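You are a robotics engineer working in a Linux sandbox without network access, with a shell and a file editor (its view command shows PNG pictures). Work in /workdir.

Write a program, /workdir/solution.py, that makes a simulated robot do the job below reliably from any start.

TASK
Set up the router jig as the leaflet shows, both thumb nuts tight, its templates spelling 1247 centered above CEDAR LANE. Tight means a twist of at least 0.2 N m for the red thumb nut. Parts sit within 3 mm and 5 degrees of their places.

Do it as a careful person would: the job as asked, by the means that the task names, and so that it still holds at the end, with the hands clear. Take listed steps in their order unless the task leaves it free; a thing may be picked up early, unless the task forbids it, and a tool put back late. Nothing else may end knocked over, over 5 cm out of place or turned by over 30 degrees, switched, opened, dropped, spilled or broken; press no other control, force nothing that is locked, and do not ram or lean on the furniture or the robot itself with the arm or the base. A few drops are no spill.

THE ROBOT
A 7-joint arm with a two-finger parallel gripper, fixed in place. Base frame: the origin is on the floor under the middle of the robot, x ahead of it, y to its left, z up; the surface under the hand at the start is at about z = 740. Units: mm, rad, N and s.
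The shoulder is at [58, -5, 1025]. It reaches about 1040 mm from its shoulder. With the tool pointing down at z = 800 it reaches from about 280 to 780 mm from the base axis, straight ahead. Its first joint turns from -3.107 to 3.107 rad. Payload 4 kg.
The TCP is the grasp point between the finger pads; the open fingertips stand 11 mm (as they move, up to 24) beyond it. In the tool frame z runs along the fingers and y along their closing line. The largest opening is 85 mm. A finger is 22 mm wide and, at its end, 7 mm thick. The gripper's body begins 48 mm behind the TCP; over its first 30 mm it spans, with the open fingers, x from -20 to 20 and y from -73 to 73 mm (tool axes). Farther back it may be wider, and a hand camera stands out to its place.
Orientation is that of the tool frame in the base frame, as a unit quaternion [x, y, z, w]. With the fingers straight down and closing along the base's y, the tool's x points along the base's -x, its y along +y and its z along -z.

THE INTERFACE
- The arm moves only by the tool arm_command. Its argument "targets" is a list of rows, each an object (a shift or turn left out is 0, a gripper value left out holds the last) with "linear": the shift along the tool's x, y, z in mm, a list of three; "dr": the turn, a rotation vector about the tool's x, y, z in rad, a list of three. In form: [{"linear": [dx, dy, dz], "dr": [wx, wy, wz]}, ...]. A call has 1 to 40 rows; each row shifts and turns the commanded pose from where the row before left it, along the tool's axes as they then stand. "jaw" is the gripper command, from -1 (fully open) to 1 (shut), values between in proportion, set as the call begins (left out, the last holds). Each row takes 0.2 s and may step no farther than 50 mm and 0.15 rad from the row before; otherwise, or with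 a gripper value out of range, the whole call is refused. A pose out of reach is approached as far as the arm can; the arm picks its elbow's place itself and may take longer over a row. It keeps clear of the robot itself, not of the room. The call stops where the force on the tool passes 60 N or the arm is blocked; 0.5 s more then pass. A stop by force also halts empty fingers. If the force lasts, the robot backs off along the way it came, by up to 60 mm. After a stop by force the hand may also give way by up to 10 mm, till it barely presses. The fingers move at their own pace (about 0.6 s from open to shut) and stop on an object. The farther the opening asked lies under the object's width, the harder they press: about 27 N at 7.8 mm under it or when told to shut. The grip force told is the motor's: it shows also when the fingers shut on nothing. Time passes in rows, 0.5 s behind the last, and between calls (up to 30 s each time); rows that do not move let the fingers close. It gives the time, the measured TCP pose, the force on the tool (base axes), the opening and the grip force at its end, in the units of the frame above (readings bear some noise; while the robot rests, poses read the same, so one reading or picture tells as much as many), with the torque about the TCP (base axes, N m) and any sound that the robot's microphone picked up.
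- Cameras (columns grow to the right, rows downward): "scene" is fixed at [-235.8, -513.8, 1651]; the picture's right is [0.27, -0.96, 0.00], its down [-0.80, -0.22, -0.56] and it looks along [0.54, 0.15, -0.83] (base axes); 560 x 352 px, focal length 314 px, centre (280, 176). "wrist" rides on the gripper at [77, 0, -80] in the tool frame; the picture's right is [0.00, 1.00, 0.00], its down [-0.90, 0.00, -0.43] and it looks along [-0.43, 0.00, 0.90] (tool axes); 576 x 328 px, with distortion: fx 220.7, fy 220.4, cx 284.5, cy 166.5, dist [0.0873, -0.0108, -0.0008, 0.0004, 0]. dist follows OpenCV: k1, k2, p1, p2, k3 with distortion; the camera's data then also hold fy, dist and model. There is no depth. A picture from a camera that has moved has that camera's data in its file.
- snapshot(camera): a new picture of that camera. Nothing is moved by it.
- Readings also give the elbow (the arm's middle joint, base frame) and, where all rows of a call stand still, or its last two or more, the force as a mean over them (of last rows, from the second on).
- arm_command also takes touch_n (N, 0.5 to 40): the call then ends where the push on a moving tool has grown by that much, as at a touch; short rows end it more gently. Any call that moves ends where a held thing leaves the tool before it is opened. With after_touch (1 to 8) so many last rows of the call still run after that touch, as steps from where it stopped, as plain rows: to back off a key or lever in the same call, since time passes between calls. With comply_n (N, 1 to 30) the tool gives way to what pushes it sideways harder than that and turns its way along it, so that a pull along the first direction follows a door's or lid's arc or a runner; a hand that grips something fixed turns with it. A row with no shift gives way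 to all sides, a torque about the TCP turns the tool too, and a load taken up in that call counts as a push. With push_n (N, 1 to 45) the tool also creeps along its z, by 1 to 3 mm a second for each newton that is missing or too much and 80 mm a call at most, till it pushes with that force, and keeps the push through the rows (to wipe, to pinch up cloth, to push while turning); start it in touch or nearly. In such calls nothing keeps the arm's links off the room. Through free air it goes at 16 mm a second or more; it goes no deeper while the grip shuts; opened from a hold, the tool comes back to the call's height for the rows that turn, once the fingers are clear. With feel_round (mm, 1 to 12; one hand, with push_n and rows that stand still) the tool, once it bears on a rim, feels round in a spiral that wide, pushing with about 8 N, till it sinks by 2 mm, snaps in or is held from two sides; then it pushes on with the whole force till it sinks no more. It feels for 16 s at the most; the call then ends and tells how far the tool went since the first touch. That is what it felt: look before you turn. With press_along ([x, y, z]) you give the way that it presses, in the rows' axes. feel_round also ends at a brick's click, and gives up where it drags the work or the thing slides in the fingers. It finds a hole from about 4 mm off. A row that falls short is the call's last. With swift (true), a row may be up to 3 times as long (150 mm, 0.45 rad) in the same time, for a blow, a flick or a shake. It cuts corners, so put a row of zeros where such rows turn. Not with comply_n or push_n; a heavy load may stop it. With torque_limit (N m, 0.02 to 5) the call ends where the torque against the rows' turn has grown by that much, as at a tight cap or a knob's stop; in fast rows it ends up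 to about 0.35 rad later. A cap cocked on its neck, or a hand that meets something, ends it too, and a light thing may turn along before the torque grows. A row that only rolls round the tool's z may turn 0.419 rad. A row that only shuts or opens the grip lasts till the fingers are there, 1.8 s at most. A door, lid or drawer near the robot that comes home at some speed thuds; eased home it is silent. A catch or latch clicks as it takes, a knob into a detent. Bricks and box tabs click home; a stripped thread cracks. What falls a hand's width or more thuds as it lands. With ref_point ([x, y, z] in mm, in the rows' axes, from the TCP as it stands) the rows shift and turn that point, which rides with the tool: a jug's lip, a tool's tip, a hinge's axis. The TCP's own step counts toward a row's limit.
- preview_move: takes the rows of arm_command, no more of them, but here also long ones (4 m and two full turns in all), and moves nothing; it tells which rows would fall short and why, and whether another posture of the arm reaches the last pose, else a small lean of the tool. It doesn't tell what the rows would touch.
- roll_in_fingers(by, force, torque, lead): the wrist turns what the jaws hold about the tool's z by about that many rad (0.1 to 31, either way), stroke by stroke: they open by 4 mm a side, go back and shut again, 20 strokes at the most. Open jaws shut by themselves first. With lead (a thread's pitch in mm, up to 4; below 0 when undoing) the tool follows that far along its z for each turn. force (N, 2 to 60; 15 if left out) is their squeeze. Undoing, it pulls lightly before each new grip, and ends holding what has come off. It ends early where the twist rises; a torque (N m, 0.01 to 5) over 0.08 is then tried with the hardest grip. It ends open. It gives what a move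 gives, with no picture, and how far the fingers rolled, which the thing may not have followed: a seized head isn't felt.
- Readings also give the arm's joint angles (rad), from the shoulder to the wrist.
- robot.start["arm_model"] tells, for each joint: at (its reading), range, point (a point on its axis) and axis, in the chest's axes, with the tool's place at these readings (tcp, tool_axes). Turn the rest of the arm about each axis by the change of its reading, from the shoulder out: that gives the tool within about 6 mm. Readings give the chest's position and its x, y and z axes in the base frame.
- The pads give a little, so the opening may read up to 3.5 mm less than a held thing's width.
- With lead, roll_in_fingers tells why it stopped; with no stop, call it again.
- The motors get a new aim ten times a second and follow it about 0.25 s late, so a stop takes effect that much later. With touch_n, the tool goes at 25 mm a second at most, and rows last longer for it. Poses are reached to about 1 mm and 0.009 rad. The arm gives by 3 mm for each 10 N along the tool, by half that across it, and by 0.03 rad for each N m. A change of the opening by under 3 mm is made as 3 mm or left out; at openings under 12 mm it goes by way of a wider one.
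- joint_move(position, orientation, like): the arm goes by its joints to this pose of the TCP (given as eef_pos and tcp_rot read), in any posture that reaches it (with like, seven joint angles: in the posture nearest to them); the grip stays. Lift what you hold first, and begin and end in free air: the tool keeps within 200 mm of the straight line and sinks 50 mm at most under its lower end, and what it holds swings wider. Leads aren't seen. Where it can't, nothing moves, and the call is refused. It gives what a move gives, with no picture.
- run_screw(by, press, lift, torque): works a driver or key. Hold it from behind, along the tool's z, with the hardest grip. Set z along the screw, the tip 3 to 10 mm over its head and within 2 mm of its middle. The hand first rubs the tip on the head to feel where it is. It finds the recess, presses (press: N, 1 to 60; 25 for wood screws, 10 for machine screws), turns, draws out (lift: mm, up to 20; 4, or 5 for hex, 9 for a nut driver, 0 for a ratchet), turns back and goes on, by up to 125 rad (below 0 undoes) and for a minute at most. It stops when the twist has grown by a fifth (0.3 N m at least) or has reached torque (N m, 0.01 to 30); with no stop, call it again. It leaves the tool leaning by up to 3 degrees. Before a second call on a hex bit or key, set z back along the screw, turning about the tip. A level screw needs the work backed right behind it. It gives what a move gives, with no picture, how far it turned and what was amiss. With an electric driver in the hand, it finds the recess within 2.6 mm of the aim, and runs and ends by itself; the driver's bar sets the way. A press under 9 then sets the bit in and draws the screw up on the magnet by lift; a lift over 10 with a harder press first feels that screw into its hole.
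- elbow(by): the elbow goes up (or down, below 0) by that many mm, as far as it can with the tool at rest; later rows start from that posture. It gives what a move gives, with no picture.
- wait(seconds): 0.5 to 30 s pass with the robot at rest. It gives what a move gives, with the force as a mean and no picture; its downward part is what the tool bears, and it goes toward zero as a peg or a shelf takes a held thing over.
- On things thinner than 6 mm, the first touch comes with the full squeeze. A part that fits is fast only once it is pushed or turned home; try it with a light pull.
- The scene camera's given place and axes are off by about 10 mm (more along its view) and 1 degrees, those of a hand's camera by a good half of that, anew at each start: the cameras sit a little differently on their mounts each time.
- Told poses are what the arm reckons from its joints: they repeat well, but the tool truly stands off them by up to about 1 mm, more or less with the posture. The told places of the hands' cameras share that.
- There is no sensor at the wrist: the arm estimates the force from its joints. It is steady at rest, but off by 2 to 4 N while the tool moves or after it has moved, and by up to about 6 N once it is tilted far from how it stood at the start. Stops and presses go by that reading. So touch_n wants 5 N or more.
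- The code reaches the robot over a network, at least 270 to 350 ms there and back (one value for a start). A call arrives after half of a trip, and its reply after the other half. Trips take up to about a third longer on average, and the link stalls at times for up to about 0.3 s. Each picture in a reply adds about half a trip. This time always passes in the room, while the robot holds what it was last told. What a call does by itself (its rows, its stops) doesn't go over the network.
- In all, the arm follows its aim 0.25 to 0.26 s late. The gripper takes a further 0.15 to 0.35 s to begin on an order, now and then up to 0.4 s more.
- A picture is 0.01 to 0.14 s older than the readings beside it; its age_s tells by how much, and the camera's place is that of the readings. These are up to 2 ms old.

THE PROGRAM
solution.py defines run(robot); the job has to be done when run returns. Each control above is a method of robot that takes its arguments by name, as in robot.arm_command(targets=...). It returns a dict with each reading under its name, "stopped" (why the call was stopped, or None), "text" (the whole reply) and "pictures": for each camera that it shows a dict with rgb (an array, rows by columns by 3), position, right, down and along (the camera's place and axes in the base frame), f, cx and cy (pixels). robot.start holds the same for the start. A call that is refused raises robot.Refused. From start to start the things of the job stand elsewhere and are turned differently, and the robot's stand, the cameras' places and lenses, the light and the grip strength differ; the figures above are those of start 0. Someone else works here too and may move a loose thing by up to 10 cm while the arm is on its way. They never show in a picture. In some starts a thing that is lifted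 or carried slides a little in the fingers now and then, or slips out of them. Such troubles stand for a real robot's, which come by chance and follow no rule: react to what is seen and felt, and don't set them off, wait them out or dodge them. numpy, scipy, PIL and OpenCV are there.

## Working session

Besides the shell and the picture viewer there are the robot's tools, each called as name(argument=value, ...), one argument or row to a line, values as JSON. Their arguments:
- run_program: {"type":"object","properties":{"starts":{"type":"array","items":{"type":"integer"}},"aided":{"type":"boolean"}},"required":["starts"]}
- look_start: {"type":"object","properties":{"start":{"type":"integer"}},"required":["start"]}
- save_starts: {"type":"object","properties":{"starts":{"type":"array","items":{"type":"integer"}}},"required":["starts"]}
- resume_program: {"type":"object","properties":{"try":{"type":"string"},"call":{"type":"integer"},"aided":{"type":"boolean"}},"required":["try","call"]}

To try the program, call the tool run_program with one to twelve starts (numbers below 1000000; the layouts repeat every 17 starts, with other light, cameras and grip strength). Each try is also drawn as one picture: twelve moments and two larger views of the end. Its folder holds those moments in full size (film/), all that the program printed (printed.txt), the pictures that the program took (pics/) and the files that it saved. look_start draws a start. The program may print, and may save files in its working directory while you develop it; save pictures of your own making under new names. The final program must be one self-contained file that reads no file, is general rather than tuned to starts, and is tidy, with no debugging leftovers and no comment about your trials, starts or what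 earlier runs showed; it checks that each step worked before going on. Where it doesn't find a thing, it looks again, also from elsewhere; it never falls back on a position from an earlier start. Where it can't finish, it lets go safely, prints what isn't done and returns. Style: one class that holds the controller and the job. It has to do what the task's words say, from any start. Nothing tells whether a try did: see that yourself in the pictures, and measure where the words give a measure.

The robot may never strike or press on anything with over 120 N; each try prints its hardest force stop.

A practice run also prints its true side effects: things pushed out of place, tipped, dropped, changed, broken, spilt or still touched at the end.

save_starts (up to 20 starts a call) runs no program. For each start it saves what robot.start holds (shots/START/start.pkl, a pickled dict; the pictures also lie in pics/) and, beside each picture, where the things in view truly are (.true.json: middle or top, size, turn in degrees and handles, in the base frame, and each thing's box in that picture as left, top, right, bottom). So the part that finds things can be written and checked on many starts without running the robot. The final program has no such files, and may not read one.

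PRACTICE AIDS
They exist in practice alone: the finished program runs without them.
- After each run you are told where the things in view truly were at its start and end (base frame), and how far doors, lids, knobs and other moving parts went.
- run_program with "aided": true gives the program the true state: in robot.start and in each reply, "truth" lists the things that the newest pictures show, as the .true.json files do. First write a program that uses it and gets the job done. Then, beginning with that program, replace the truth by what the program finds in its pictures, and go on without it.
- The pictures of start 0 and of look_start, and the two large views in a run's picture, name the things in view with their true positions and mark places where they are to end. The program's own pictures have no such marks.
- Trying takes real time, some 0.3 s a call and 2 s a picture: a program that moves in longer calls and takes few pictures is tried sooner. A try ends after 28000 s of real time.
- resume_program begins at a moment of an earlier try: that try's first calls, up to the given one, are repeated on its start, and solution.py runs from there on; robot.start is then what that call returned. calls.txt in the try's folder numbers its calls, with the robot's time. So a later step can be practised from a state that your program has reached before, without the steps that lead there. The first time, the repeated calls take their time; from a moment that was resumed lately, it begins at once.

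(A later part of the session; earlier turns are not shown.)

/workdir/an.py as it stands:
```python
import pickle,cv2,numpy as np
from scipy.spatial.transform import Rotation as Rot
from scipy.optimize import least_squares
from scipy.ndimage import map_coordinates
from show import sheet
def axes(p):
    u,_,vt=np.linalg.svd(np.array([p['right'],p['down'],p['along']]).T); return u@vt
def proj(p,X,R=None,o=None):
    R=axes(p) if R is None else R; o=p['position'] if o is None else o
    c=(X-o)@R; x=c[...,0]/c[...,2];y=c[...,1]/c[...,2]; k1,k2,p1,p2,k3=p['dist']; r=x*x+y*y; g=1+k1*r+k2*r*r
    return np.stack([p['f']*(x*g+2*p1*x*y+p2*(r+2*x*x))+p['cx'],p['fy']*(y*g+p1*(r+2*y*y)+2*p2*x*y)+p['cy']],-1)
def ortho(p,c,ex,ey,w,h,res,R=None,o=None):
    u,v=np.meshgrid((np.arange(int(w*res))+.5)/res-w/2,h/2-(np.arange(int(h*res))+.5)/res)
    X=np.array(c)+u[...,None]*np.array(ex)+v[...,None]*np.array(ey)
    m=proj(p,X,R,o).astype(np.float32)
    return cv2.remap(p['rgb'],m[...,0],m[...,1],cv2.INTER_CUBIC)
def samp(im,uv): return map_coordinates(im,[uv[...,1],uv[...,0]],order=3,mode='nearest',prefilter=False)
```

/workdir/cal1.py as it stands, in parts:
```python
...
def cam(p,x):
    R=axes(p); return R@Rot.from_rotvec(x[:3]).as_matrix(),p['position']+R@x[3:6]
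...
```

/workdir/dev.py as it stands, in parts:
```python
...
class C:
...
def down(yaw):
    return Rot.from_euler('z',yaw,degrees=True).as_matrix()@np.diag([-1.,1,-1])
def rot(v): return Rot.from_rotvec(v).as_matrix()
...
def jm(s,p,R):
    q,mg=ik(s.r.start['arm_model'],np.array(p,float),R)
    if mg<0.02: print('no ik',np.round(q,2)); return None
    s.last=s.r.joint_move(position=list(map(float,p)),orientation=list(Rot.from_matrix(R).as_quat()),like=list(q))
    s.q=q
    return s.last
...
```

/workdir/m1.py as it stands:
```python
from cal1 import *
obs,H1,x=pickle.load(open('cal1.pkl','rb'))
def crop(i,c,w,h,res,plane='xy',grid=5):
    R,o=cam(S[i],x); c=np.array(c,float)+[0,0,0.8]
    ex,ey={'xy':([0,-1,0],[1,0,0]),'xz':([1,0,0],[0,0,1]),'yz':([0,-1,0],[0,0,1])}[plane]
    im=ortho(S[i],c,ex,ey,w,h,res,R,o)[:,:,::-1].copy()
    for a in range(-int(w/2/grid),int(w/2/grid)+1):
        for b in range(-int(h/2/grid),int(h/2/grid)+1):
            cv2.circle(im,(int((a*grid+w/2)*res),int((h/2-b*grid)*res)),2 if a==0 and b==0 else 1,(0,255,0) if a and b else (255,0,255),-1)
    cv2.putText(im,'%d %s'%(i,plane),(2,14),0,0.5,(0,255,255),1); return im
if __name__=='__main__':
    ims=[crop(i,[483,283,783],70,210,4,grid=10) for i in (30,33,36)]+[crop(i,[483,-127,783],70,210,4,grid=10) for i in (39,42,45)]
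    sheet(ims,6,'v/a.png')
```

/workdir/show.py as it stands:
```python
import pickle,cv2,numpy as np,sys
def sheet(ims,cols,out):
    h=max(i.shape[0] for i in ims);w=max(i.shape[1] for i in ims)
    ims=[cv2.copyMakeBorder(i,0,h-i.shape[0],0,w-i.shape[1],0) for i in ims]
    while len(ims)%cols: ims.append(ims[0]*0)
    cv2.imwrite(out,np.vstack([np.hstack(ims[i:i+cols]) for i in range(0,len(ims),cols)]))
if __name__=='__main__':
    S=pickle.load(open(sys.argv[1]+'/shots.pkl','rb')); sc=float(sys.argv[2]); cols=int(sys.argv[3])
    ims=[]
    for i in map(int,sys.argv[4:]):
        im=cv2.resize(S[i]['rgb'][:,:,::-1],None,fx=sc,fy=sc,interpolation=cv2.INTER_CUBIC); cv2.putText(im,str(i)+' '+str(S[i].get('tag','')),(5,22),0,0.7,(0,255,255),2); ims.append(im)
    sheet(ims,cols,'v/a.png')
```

run_program(
  starts=[1],
)

```text
start 1: the program ran to its end; ended at 93 s after 85 calls; force stops 0; side effects: none; picture: runs/007_start1/film.png
truly, at the start (base frame, mm): router jig bed middle [483.0, 78.0, 775.0], turned -90.0 degrees; narrow pin rail middle [258.0, 82.0, 764.0], turned -90.0 degrees; wide pin rail middle [309.0, 83.0, 764.0], turned -90.0 degrees; narrow pin rail middle [360.0, 83.0, 764.0], turned -90.0 degrees; clamp bar middle [554.0, 541.0, 752.0], turned -177.0 degrees; clamp bar middle [546.0, -288.0, 753.0], turned 178.0 degrees; number one template middle [390.0, 433.0, 753.0], turned -90.0 degrees; number two template middle [406.0, -222.0, 753.0], turned 97.0 degrees; number four template middle [308.0, 373.0, 753.0], turned -90.0 degrees; number seven template middle [504.0, -293.0, 753.0], turned -4.0 degrees; letter c template middle [299.0, -243.0, 753.0], turned -158.0 degrees; letter e template middle [289.0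, 537.0, 751.0], turned -66.0 degrees; letter d template middle [475.0, -225.0, 753.0], turned -92.0 degrees; letter a template middle [473.0, 373.0, 753.0], turned -90.0 degrees; letter r template middle [381.0, -347.0, 753.0], turned -57.0 degrees; letter l template middle [308.0, 433.0, 753.0], turned -90.0 degrees
truly, at the end (base frame, mm): router jig bed middle [483.0, 78.0, 775.0], turned -90.0 degrees; narrow pin rail middle [258.0, 82.0, 764.0], turned -90.0 degrees; wide pin rail middle [309.0, 83.0, 764.0], turned -90.0 degrees; narrow pin rail middle [360.0, 83.0, 764.0], turned -90.0 degrees; clamp bar middle [554.0, 541.0, 752.0], turned -177.0 degrees; clamp bar middle [546.0, -288.0, 753.0], turned 178.0 degrees; number one template middle [390.0, 433.0, 753.0], turned -90.0 degrees; number two template middle [406.0, -222.0, 753.0], turned 97.0 degrees; number four template middle [308.0, 373.0, 753.0], turned -90.0 degrees; number seven template middle [504.0, -293.0, 753.0], turned -4.0 degrees; letter c template middle [299.0, -243.0, 753.0], turned -158.0 degrees; letter e template middle [289.0, 537.0, 751.0], turned -66.0 degrees; letter d template middle [475.0, -225.0, 753.0], turned -92.0 degrees; letter a template middle [473.0, 373.0, 753.0], turned -90.0 degrees; letter r template middle [381.0, -347.0, 753.0], turned -57.0 degrees; letter l template middle [308.0, 433.0, 753.0], turned -90.0 degrees
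```

```bash
cd /workdir; cat $(ls -d runs/* | tail -1)/log.txt
```

```text
rz cmd [0. 0. 0.] err [0.1 0.1 0.1] rot [0. 0. 0.] cmd [ 0.  0. -4.] [-0.3, 0.1, 2.0]
rz cmd [0. 0. 0.] err [0.1 0.1 0.1] rot [-0.2  0.3 -8.5] cmd [ 0.  0. -8.] [0.3, 0.2, 1.7]
rz cmd [0. 0. 0.] err [0.1 0.1 0.1] rot [-0.2  0.3 -8.5] cmd [  0.   0. -12.] [0.3, 0.2, 1.7]
rz cmd [0. 0. 0.] err [0.1 0.1 0.1] rot [ -0.1  -0.3 -17.2] cmd [  0.   0. -16.] [0.1, 0.5, 1.6]
rz cmd [0. 0. 0.] err [0.1 0.1 0.1] rot [ -0.1  -0.3 -17.2] cmd [  0.   0. -20.] [0.0, 0.5, 1.6]
rz cmd [0. 0. 0.] err [0.1 0.1 0.1] rot [ -0.1  -0.3 -17.2] cmd [  0.   0. -16.] [0.0, 0.5, 1.5]
rz cmd [0. 0. 0.] err [0.1 0.  0.2] rot [-0.1 -0.1 -8.5] cmd [  0.   0. -12.] [0.7, 0.8, 1.7]
rz cmd [0. 0. 0.] err [0.1 0.1 0.2] rot [-0.2 -0.1 -8.5] cmd [ 0.  0. -8.] [0.7, 0.8, 1.7]
rz cmd [0. 0. 0.] err [0.1 0.1 0.1] rot [-0.1 -0.1 -8.5] cmd [ 0.  0. -4.] [0.7, 0.8, 1.7]
rz cmd [0. 0. 0.] err [0.1 0.1 0.2] rot [ 0.  -0.1  0.2] cmd [0. 0. 0.] [0.2, -0.1, 0.9]
wig cmd [0. 0. 0.] err [0.1 0.2 0.2] rot [ 0.1 -0.1 -1.6] cmd [0. 0. 0.] [-0.3, -0.4, 0.0]
wig cmd [0. 0. 0.] err [0.1 0.4 0.2] rot [ 0.2 -0.1  1.5] cmd [ 0.  0. -1.] [-0.2, -0.3, -0.3]
wig cmd [0. 0. 0.] err [0.  0.5 0.2] rot [ 0.4 -0.  -0.5] cmd [ 0.  0. -2.] [-0.2, 0.1, 1.5]
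wig cmd [0. 0. 0.] err [0.  0.6 0.2] rot [ 0.5  0.  -2.4] cmd [ 0.  0. -3.] [0.3, 0.0, 1.2]
wig cmd [0. 0. 0.] err [0.1 0.2 0.1] rot [-5.5 -6.  -0.8] cmd [0. 0. 0.] [0.3, 0.4, 0.8]
wig- cmd [0. 0. 0.] err [-0.1  0.4  0. ] rot [-3.7 -4.3  5.1] cmd [0. 0. 0.] [0.0, 0.0, 1.0]
wig- cmd [0. 0. 0.] err [-0.1  0.3  0. ] rot [-3.7 -4.2  2.8] cmd [ 0.  0. -2.] [-1.0, -0.6, 0.3]
rx cmd [0. 0. 0.] err [0.  0.2 0. ] rot [-3.7 -4.2  2.8] cmd [-0. -4. -2.] [-0.9, -0.6, 0.3]
rx cmd [0. 0. 0.] err [-0.1  0.1  0. ] rot [  1.9 -10.8   2.6] cmd [-0. -8. -2.] [-1.1, -0.5, 0.9]
rx cmd [0. 0. 0.] err [-0.2  0.   0. ] rot [ -4.5 -16.6   2.8] cmd [ -0. -12.  -2.] [-0.8, 0.1, 0.9]
rx cmd [0. 0. 0.] err [0.1 0.2 0.3] rot [-3.7 -4.2  2.9] cmd [-0. -0. -2.] [-0.1, 0.2, 0.3]
x cmd [-0.  -0.3  0. ] err [0.  0.4 0.2]  [-0.1, 0.1, 0.3]
x cmd [-0.  -0.6  0. ] err [0.  0.7 0.1]  [-0.1, 0.1, 0.3]
x cmd [-0.  -0.9  0. ] err [-0.2 -0.6  0. ]  [0.0, 0.9, 0.1]
x cmd [-0.  -1.2  0. ] err [-0.1 -0.3  0.1]  [0.0, 0.9, 0.1]
x cmd [-0.  -1.5  0. ] err [-0.1 -0.   0.1]  [0.0, 0.8, 0.2]
x cmd [-0.  -1.8  0. ] err [-0.1  0.3  0.1]  [-0.1, 0.9, 0.1]
y cmd [-0.3 -1.8  0. ] err [0.2 0.3 0.1]  [0.0, 0.8, 0.1]
y cmd [-0.6 -1.8  0. ] err [-0.1 -0.3  0.1]  [-0.1, 0.5, 1.4]
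y cmd [-0.9 -1.8  0. ] err [ 0.2 -0.2  0.2]  [-0.1, 0.4, 1.3]
y cmd [-1.2 -1.8  0. ] err [ 0.5 -0.2  0.2]  [0.0, 0.4, 1.4]
y cmd [-1.5 -1.8  0. ] err [-0.1  0.5  0.2]  [0.8, 0.1, 0.6]
y cmd [-1.8 -1.8  0. ] err [0.3 0.5 0.3]  [0.8, 0.1, 0.6]
wx cmd [-1.8 -1.8  0. ] err [-0.3 -0.1  0.4]  [-0.1, 0.8, 0.8]
wx cmd [-1.8 -1.8  0. ] err [-0.1 -0.  -0.1]  [0.1, 0.2, 0.7]
wx cmd [-1.8 -2.   0. ] err [-0.3  0.1 -0.1]  [-0.7, 0.6, 1.6]
wx cmd [-1.8 -2.2  0. ] err [-0.3  0.3  0.2]  [-0.1, -0.3, 1.2]
wx cmd [-1.8 -2.4  0. ] err [0.1 0.4 0.3]  [-0.8, 0.2, 1.0]
wx cmd [-1.8 -2.6  0. ] err [0.1 0.3 0.1]  [-0.1, 0.1, 0.1]
wy cmd [-2.  -2.6  0. ] err [-0.3 -0.1 -0.2]  [0.2, -0.3, 1.1]
wy cmd [-2.2 -2.6  0. ] err [0.1 0.2 0. ]  [-0.5, 1.3, 1.1]
wy cmd [-2.4 -2.6  0. ] err [ 0.2  0.2 -0.2]  [0.5, -0.1, 1.7]
wy cmd [-2.6 -2.6  0. ] err [ 0.6  0.3 -0.1]  [-0.5, -0.6, 1.0]
z2 cmd [-2.6 -2.6 -2. ] err [-0.2 -0.3 -0.1]  [0.1, -0.2, 0.9]
z2 cmd [-2.6 -2.6 -4. ] err [0.  0.1 0.1]  [-0.9, -0.1, 0.6]
z2 cmd [-2.6 -2.6 -6. ] err [ 0.2 -0.1 -0.2]  [-0.5, -0.2, 1.4]
z2 cmd [-2.6 -2.6 -8. ] err [-0.1 -0.  -0.4]  [0.0, -0.5, 0.3]
z1x4 cmd [ -2.6  -2.6 -12. ] err [ 0.1 -0.   0.3]  [-0.1, -0.2, 1.1]
z1x4 cmd [ -2.6  -2.6 -16. ] err [0.5 0.2 0.2]  [-0.6, 0.1, 1.3]
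z.5x8 cmd [ -2.6  -2.6 -20. ] err [-0.1 -0.   0.1]  [0.0, -0.9, 1.3]
z.5x8 cmd [ -2.6  -2.6 -24. ] err [-0.1 -0.1 -0.5]  [-0.2, -0.2, 1.6]
up cmd [-2.6 -2.6  0. ] err [-0.2 -0.   0.9]  [0.6, -0.4, -0.3]
z2 e cmd [-2.8 -2.6 -2. ] err [ 0.3 -0.   0.4]  [0.3, -0.3, 1.0]
z2 e cmd [-3.  -2.6 -4. ] err [ 0.3 -0.   0.4]  [-0.7, -0.5, 1.1]
z2 e cmd [-3.2 -2.6 -6. ] err [ 0.6 -0.1  0.4]  [-1.0, -0.5, 1.7]
z2 e cmd [-3.4 -2.6 -8. ] err [ 0.5 -0.1 -0.1]  [0.2, -0.4, 1.0]
z2 e cmd [ -3.4  -2.8 -10. ] err [ 0.4 -0.2  0. ]  [-0.4, -0.2, 0.5]
z2 e cmd [ -3.4  -3.  -12. ] err [-0.1 -0.5  0.1]  [0.3, 0.6, 1.3]
z2 e cmd [ -3.4  -3.2 -14. ] err [-0.1 -0.   0.4]  [0.2, 0.2, 1.6]
z2 e cmd [ -3.4  -3.4 -16. ] err [-0.3  0.2  0. ]  [0.1, 0.2, 1.0]
zero cmd [ -3.4  -3.4 -16. ] err [-0.2  0.2  0.1]  [0.2, 0.3, 1.0]
```

```bash
cd /workdir; cat > solution.py <<'E'
import sys; sys.path.insert(0,'/workdir')
from dev import *
def run(robot):
    c=C(robot); out=open('log.txt','w')
    def P(*a): print(*a,file=out,flush=True)
    def cp():
        p=robot.snapshot(camera='wrist')['pictures']['wrist']; u,_,vt=np.linalg.svd(np.array([p['right'],p['down'],p['along']]).T); return p['position'],u@vt
    p=robot.start['pictures']['wrist']; u,_,vt=np.linalg.svd(np.array([p['right'],p['down'],p['along']]).T)
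    M=np.array(robot.start['arm_model']['tool_axes'])@(u@vt); P(M.round(4))
    a=np.radians(25.5); M=np.array([[0,1,0],[-np.cos(a),0,-np.sin(a)],[-np.sin(a),0,np.cos(a)]]).T; P(M.round(4))
    p0=np.array([483,78,880.]); R0=down(70)
    c.jm(p0,R0); c.last=robot.wait(seconds=1)
    T=[p0.copy(),R0]
    def cmd(t,wps,pic=False,**k):
        rows=[]
        for w in wps:
            p=p0+w[:3]; R=rot(w[3:])@R0
            rows.append({'linear':list(T[1].T@(p-T[0])),'dr':list(Rot.from_matrix(T[1].T@R).as_rotvec())}); T[:]=p,R
        r=c.last=robot.arm_command(targets=rows,**k); s=''
        if pic: p,R=cp(); s='rot %s'%((Rot.from_matrix(R@M.T@T[1].T).as_rotvec()*1000).round(1))
        P(t,'pos',(r['eef_pos']-p0).round(1),'err',(r['eef_pos']-T[0]).round(1),s)
    Z=np.zeros(6)
    for i in range(1,8): cmd('x',[Z+[0.3*i,0,0,0,0,0]])
    for s,a in ((4,0.03),(10,0.04),(20,0.08)):
        for i in range(6):
            w=np.array([s*1.4,0,s,a*1.4,0,a]); cmd('s%d'%s,[w,w,Z],True)
    for i in range(4):
        w=np.array([14,0,10,.056,0,.04]); cmd('tail',[w,w,Z,Z,Z],True)
    for i in range(1,7): cmd('dz',[Z+[0,0,-5*i,0,0,0]],i%2)
E
```

```text
(no output)
```

run_program(
  starts=[1],
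)

```text
start 1: the program ran to its end; ended at 68 s after 62 calls; force stops 0; side effects: none; picture: runs/008_start1/film.png
truly, at the start (base frame, mm): router jig bed middle [483.0, 78.0, 775.0], turned -90.0 degrees; narrow pin rail middle [258.0, 82.0, 764.0], turned -90.0 degrees; wide pin rail middle [309.0, 83.0, 764.0], turned -90.0 degrees; narrow pin rail middle [360.0, 83.0, 764.0], turned -90.0 degrees; clamp bar middle [554.0, 541.0, 752.0], turned -177.0 degrees; clamp bar middle [546.0, -288.0, 753.0], turned 178.0 degrees; number one template middle [390.0, 433.0, 753.0], turned -90.0 degrees; number two template middle [406.0, -222.0, 753.0], turned 97.0 degrees; number four template middle [308.0, 373.0, 753.0], turned -90.0 degrees; number seven template middle [504.0, -293.0, 753.0], turned -4.0 degrees; letter c template middle [299.0, -243.0, 753.0], turned -158.0 degrees; letter e template middle [289.0, 537.0, 751.0], turned -66.0 degrees; letter d template middle [475.0, -225.0, 753.0], turned -92.0 degrees; letter a template middle [473.0, 373.0, 753.0], turned -90.0 degrees; letter r template middle [381.0, -347.0, 753.0], turned -57.0 degrees; letter l template middle [308.0, 433.0, 753.0], turned -90.0 degrees
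truly, at the end (base frame, mm): router jig bed middle [483.0, 78.0, 775.0], turned -90.0 degrees; narrow pin rail middle [258.0, 82.0, 764.0], turned -90.0 degrees; wide pin rail middle [309.0, 83.0, 764.0], turned -90.0 degrees; narrow pin rail middle [360.0, 83.0, 764.0], turned -90.0 degrees; clamp bar middle [554.0, 541.0, 752.0], turned -177.0 degrees; clamp bar middle [546.0, -288.0, 753.0], turned 178.0 degrees; number one template middle [390.0, 433.0, 753.0], turned -90.0 degrees; number two template middle [406.0, -222.0, 753.0], turned 97.0 degrees; number four template middle [308.0, 373.0, 753.0], turned -90.0 degrees; number seven template middle [504.0, -293.0, 753.0], turned -4.0 degrees; letter c template middle [299.0, -243.0, 753.0], turned -158.0 degrees; letter e template middle [289.0, 537.0, 751.0], turned -66.0 degrees; letter d template middle [475.0, -225.0, 753.0], turned -92.0 degrees; letter a template middle [473.0, 373.0, 753.0], turned -90.0 degrees; letter r template middle [381.0, -347.0, 753.0], turned -57.0 degrees; letter l template middle [308.0, 433.0, 753.0], turned -90.0 degrees
```

```bash
cd /workdir; cat $(ls -d runs/* | tail -1)/log.txt
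```

```text
[[ 0.0026 -0.9031 -0.4294]
 [ 1.      0.0024  0.0011]
 [ 0.     -0.4294  0.9031]]
[[ 0.     -0.9026 -0.4305]
 [ 1.      0.      0.    ]
 [ 0.     -0.4305  0.9026]]
x pos [0.5 0.4 0.2] err [0.2 0.4 0.2] 
x pos [0.5 0.4 0.1] err [-0.1  0.4  0.1] 
x pos [ 1.1 -0.5  0.3] err [ 0.2 -0.5  0.3] 
x pos [ 1.  -0.4  0.2] err [-0.2 -0.4  0.2] 
x pos [ 1.  -0.4  0.2] err [-0.5 -0.4  0.2] 
x pos [1.9 0.4 0.4] err [0.1 0.4 0.4] 
x pos [1.8 0.3 0.3] err [-0.3  0.3  0.3] 
s4 pos [ 0.4 -0.4  0. ] err [ 0.4 -0.4  0. ] rot [-3.9 -0.5  7.4]
s4 pos [ 0.5 -0.3  0. ] err [ 0.5 -0.3  0. ] rot [-0.3 -0.6  3.2]
s4 pos [ 0.4 -0.4  1. ] err [ 0.4 -0.4  1. ] rot [-0.1 -0.9  4.5]
s4 pos [ 0.1 -0.3  0.1] err [ 0.1 -0.3  0.1] rot [-3.3 -0.7  0.2]
s4 pos [ 0.4 -0.1  0.1] err [ 0.4 -0.1  0.1] rot [0.4 1.7 6.8]
s4 pos [-0.2 -0.2  0.2] err [-0.2 -0.2  0.2] rot [ 1.6 -3.   5.8]
s10 pos [ 0.5 -0.5  0.4] err [ 0.5 -0.5  0.4] rot [ 0.8 -0.6  4.3]
s10 pos [ 0.4 -0.2  0.3] err [ 0.4 -0.2  0.3] rot [-1.6 -0.5  5. ]
s10 pos [-0.2  0.1  0. ] err [-0.2  0.1  0. ] rot [ 0.7 -2.3  2. ]
s10 pos [ 0.7 -0.7  0.4] err [ 0.7 -0.7  0.4] rot [ 0.7 -0.2  2.4]
s10 pos [ 0.5 -0.8  0.4] err [ 0.5 -0.8  0.4] rot [1.1 3.2 0.6]
s10 pos [-0.2 -0.2  0. ] err [-0.2 -0.2  0. ] rot [4.1 2.8 4.4]
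s20 pos [0.3 0.  1. ] err [0.3 0.  1. ] rot [-1.1 -4.7  3.5]
s20 pos [ 0.3 -0.5  0.7] err [ 0.3 -0.5  0.7] rot [ 0.5 -5.   4.8]
s20 pos [ 0.7 -0.5  1. ] err [ 0.7 -0.5  1. ] rot [-2.4  0.4  3.5]
s20 pos [-0.1  0.1  0.5] err [-0.1  0.1  0.5] rot [ 2.8 -0.3  0.7]
s20 pos [0.4 0.2 0.6] err [0.4 0.2 0.6] rot [-1.2 -1.6  4.1]
s20 pos [0.4 0.2 0.6] err [0.4 0.2 0.6] rot [1.4 2.7 4. ]
tail pos [ 0.5 -0.3  0.8] err [ 0.5 -0.3  0.8] rot [4.  1.3 1.9]
tail pos [0.3 0.3 0.1] err [0.3 0.3 0.1] rot [-0.8  0.2  7.6]
tail pos [-0.2  0.4 -0.4] err [-0.2  0.4 -0.4] rot [-0.8 -2.1  1.9]
tail pos [ 0.4  0.2 -0.1] err [ 0.4  0.2 -0.1] rot [-0.4  2.1  1. ]
dz pos [ 0.3  0.1 -5.4] err [ 0.3  0.1 -0.4] rot [-0.2  2.2  1. ]
dz pos [  0.3   0.  -10. ] err [0.3 0.  0. ] 
dz pos [  0.3   0.1 -14.9] err [0.3 0.1 0.1] rot [-0.3  2.   1. ]
dz pos [  0.   -0.1 -20.2] err [ 0.  -0.1 -0.2] 
dz pos [  0.3  -0.2 -24.9] err [ 0.3 -0.2  0.1] rot [-0.6  2.1  0.9]
dz pos [  0.3  -0.1 -30.6] err [ 0.3 -0.1 -0.6] 
```

```bash
cd /workdir
cat > m3.py <<'E'
from an import *
obs,H1,x=pickle.load(open('cal1.pkl','rb'))
S=pickle.load(open('runs/006_start1/shots.pkl','rb'))+[pickle.load(open('runs/005_start1/shots.pkl','rb'))[48]]
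a=np.radians(25.5); M=np.array([[0,1,0],[-np.cos(a),0,-np.sin(a)],[-np.sin(a),0,np.cos(a)]]).T
R=M@Rot.from_rotvec(x[:3]).as_matrix(); o=np.array([77.1,0,-80.6])+M@x[3:6]
ims=[]
for p in S:
    w=p['last']['width']; tip=np.interp(w,[0,20,30,42,55,64,75,85],[24,24,23.5,22.2,20,18,15,11])
    im=cv2.resize((255*(p['rgb'][150:,40:-40,::-1]/255.)**0.6).astype(np.uint8),None,fx=1.8,fy=1.8,interpolation=cv2.INTER_CUBIC)
    B=[]
    for s in (1,-1):
        B+=[((-11,s*w/2,tip-38),(11,s*(w/2+7),tip)),((-14,s*(w/2+6),tip-45),(14,s*(w/2+16),tip-22)),((-20,s*(w/2+2),-70),(20,s*(w/2+33),tip-38))]
    B+=[((-20,-40,-80),(20,40,-48))]
    for lo,hi in B:
        c=np.array([[(lo,hi)[i>>k&1][k] for k in range(3)] for i in range(8)],float)
        for i in range(8):
            for k in range(3):
                if not i>>k&1:
                    uv=(proj(p,np.linspace(c[i],c[i|1<<k],10),R,o)-[40,150]+.5)*1.8-.5
                    cv2.polylines(im,[np.clip(uv,-3000,3000).round().astype(np.int32)],False,(0,255,0),1)
    ims.append(im)
sheet(ims,2,'v/a.png')
E
python3 m3.py
```

```text
(no output)
```

View /workdir/v/a.png

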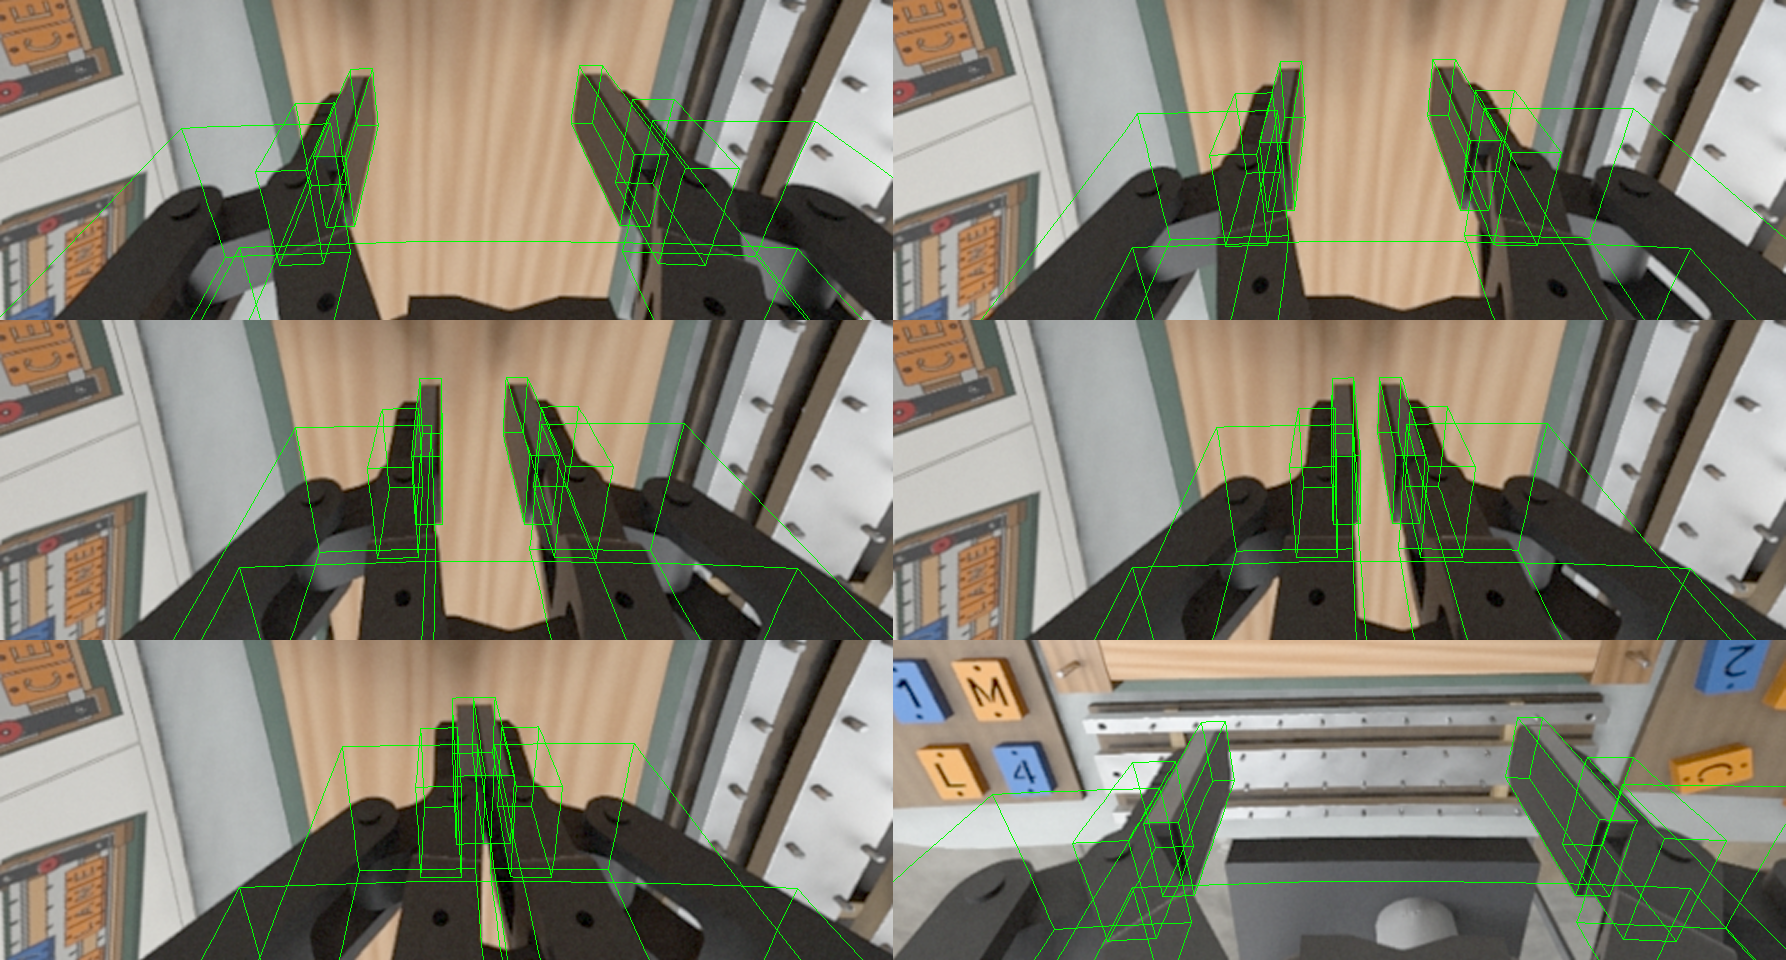

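save_starts(
  starts=[17,18,19,20,21,22,23,24,25,26,27,28,29,30,31,32,33,34,35,36],
)

```text
shots/17: start.pkl, pics/000_scene.true.json, pics/000_wrist.true.json
shots/18: start.pkl, pics/000_scene.true.json, pics/000_wrist.true.json
shots/19: start.pkl, pics/000_scene.true.json, pics/000_wrist.true.json
shots/20: start.pkl, pics/000_scene.true.json, pics/000_wrist.true.json
shots/21: start.pkl, pics/000_scene.true.json, pics/000_wrist.true.json
shots/22: start.pkl, pics/000_scene.true.json, pics/000_wrist.true.json
shots/23: start.pkl, pics/000_scene.true.json, pics/000_wrist.true.json
shots/24: start.pkl, pics/000_scene.true.json, pics/000_wrist.true.json
shots/25: start.pkl, pics/000_scene.true.json, pics/000_wrist.true.json
shots/26: start.pkl, pics/000_scene.true.json, pics/000_wrist.true.json
shots/27: start.pkl, pics/000_scene.true.json, pics/000_wrist.true.json
shots/28: start.pkl, pics/000_scene.true.json, pics/000_wrist.true.json
shots/29: start.pkl, pics/000_scene.true.json, pics/000_wrist.true.json
shots/30: start.pkl, pics/000_scene.true.json, pics/000_wrist.true.json
shots/31: start.pkl, pics/000_scene.true.json, pics/000_wrist.true.json
shots/32: start.pkl, pics/000_scene.true.json, pics/000_wrist.true.json
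shots/33: start.pkl, pics/000_scene.true.json, pics/000_wrist.true.json
shots/34: start.pkl, pics/000_scene.true.json, pics/000_wrist.true.json
shots/35: start.pkl, pics/000_scene.true.json, pics/000_wrist.true.json
shots/36: start.pkl, pics/000_scene.true.json, pics/000_wrist.true.json
```

```bash
cd /workdir; cat > m4.py <<'E'
from m1 import *
from scipy.ndimage import gaussian_filter
# mean glyph faces
names='1 2 4 7 C D A R L A N M 5'.split()
ims=[];G={}
obsI=obs[:,0].astype(int);obsJ=obs[:,1].astype(int)
for k,n in enumerate(names):
    a,b=H1[2*k],H1[2*k+1]; ey=(a-b)/np.linalg.norm(a-b); ex=np.cross(ey,[0,0,1]); acc=[]
    for i in set(obsI[obsJ==2*k])&set(obsI[obsJ==2*k+1]):
        R,o=cam(S[i],x)
        if np.linalg.norm(o-a)<215: acc.append(ortho(S[i],(a+b)/2,ex,ey,40,60,6,R,o).astype(float))
    im=np.median(acc,0).astype(np.uint8)[:,:,::-1].copy(); G[n]=im.copy()
    for u in range(-15,16,5):
        for v in range(-25,26,5): cv2.circle(im,(int((u+20)*6),int((30-v)*6)),1,(0,255,0) if u and v else (255,0,255),-1)
    ims.append(im)
R,o=cam(S[27],x); im=ortho(S[27],[289,537,757],[np.cos(-1.152),np.sin(-1.152),0],[-np.sin(-1.152),np.cos(-1.152),0],40,60,6,R,o)[:,:,::-1].copy(); ims.append(im)
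sheet(ims,7,'v/a.png'); pickle.dump(G,open('glyphs.pkl','wb'))
E
python3 m4.py
```

```text
(no output)
```

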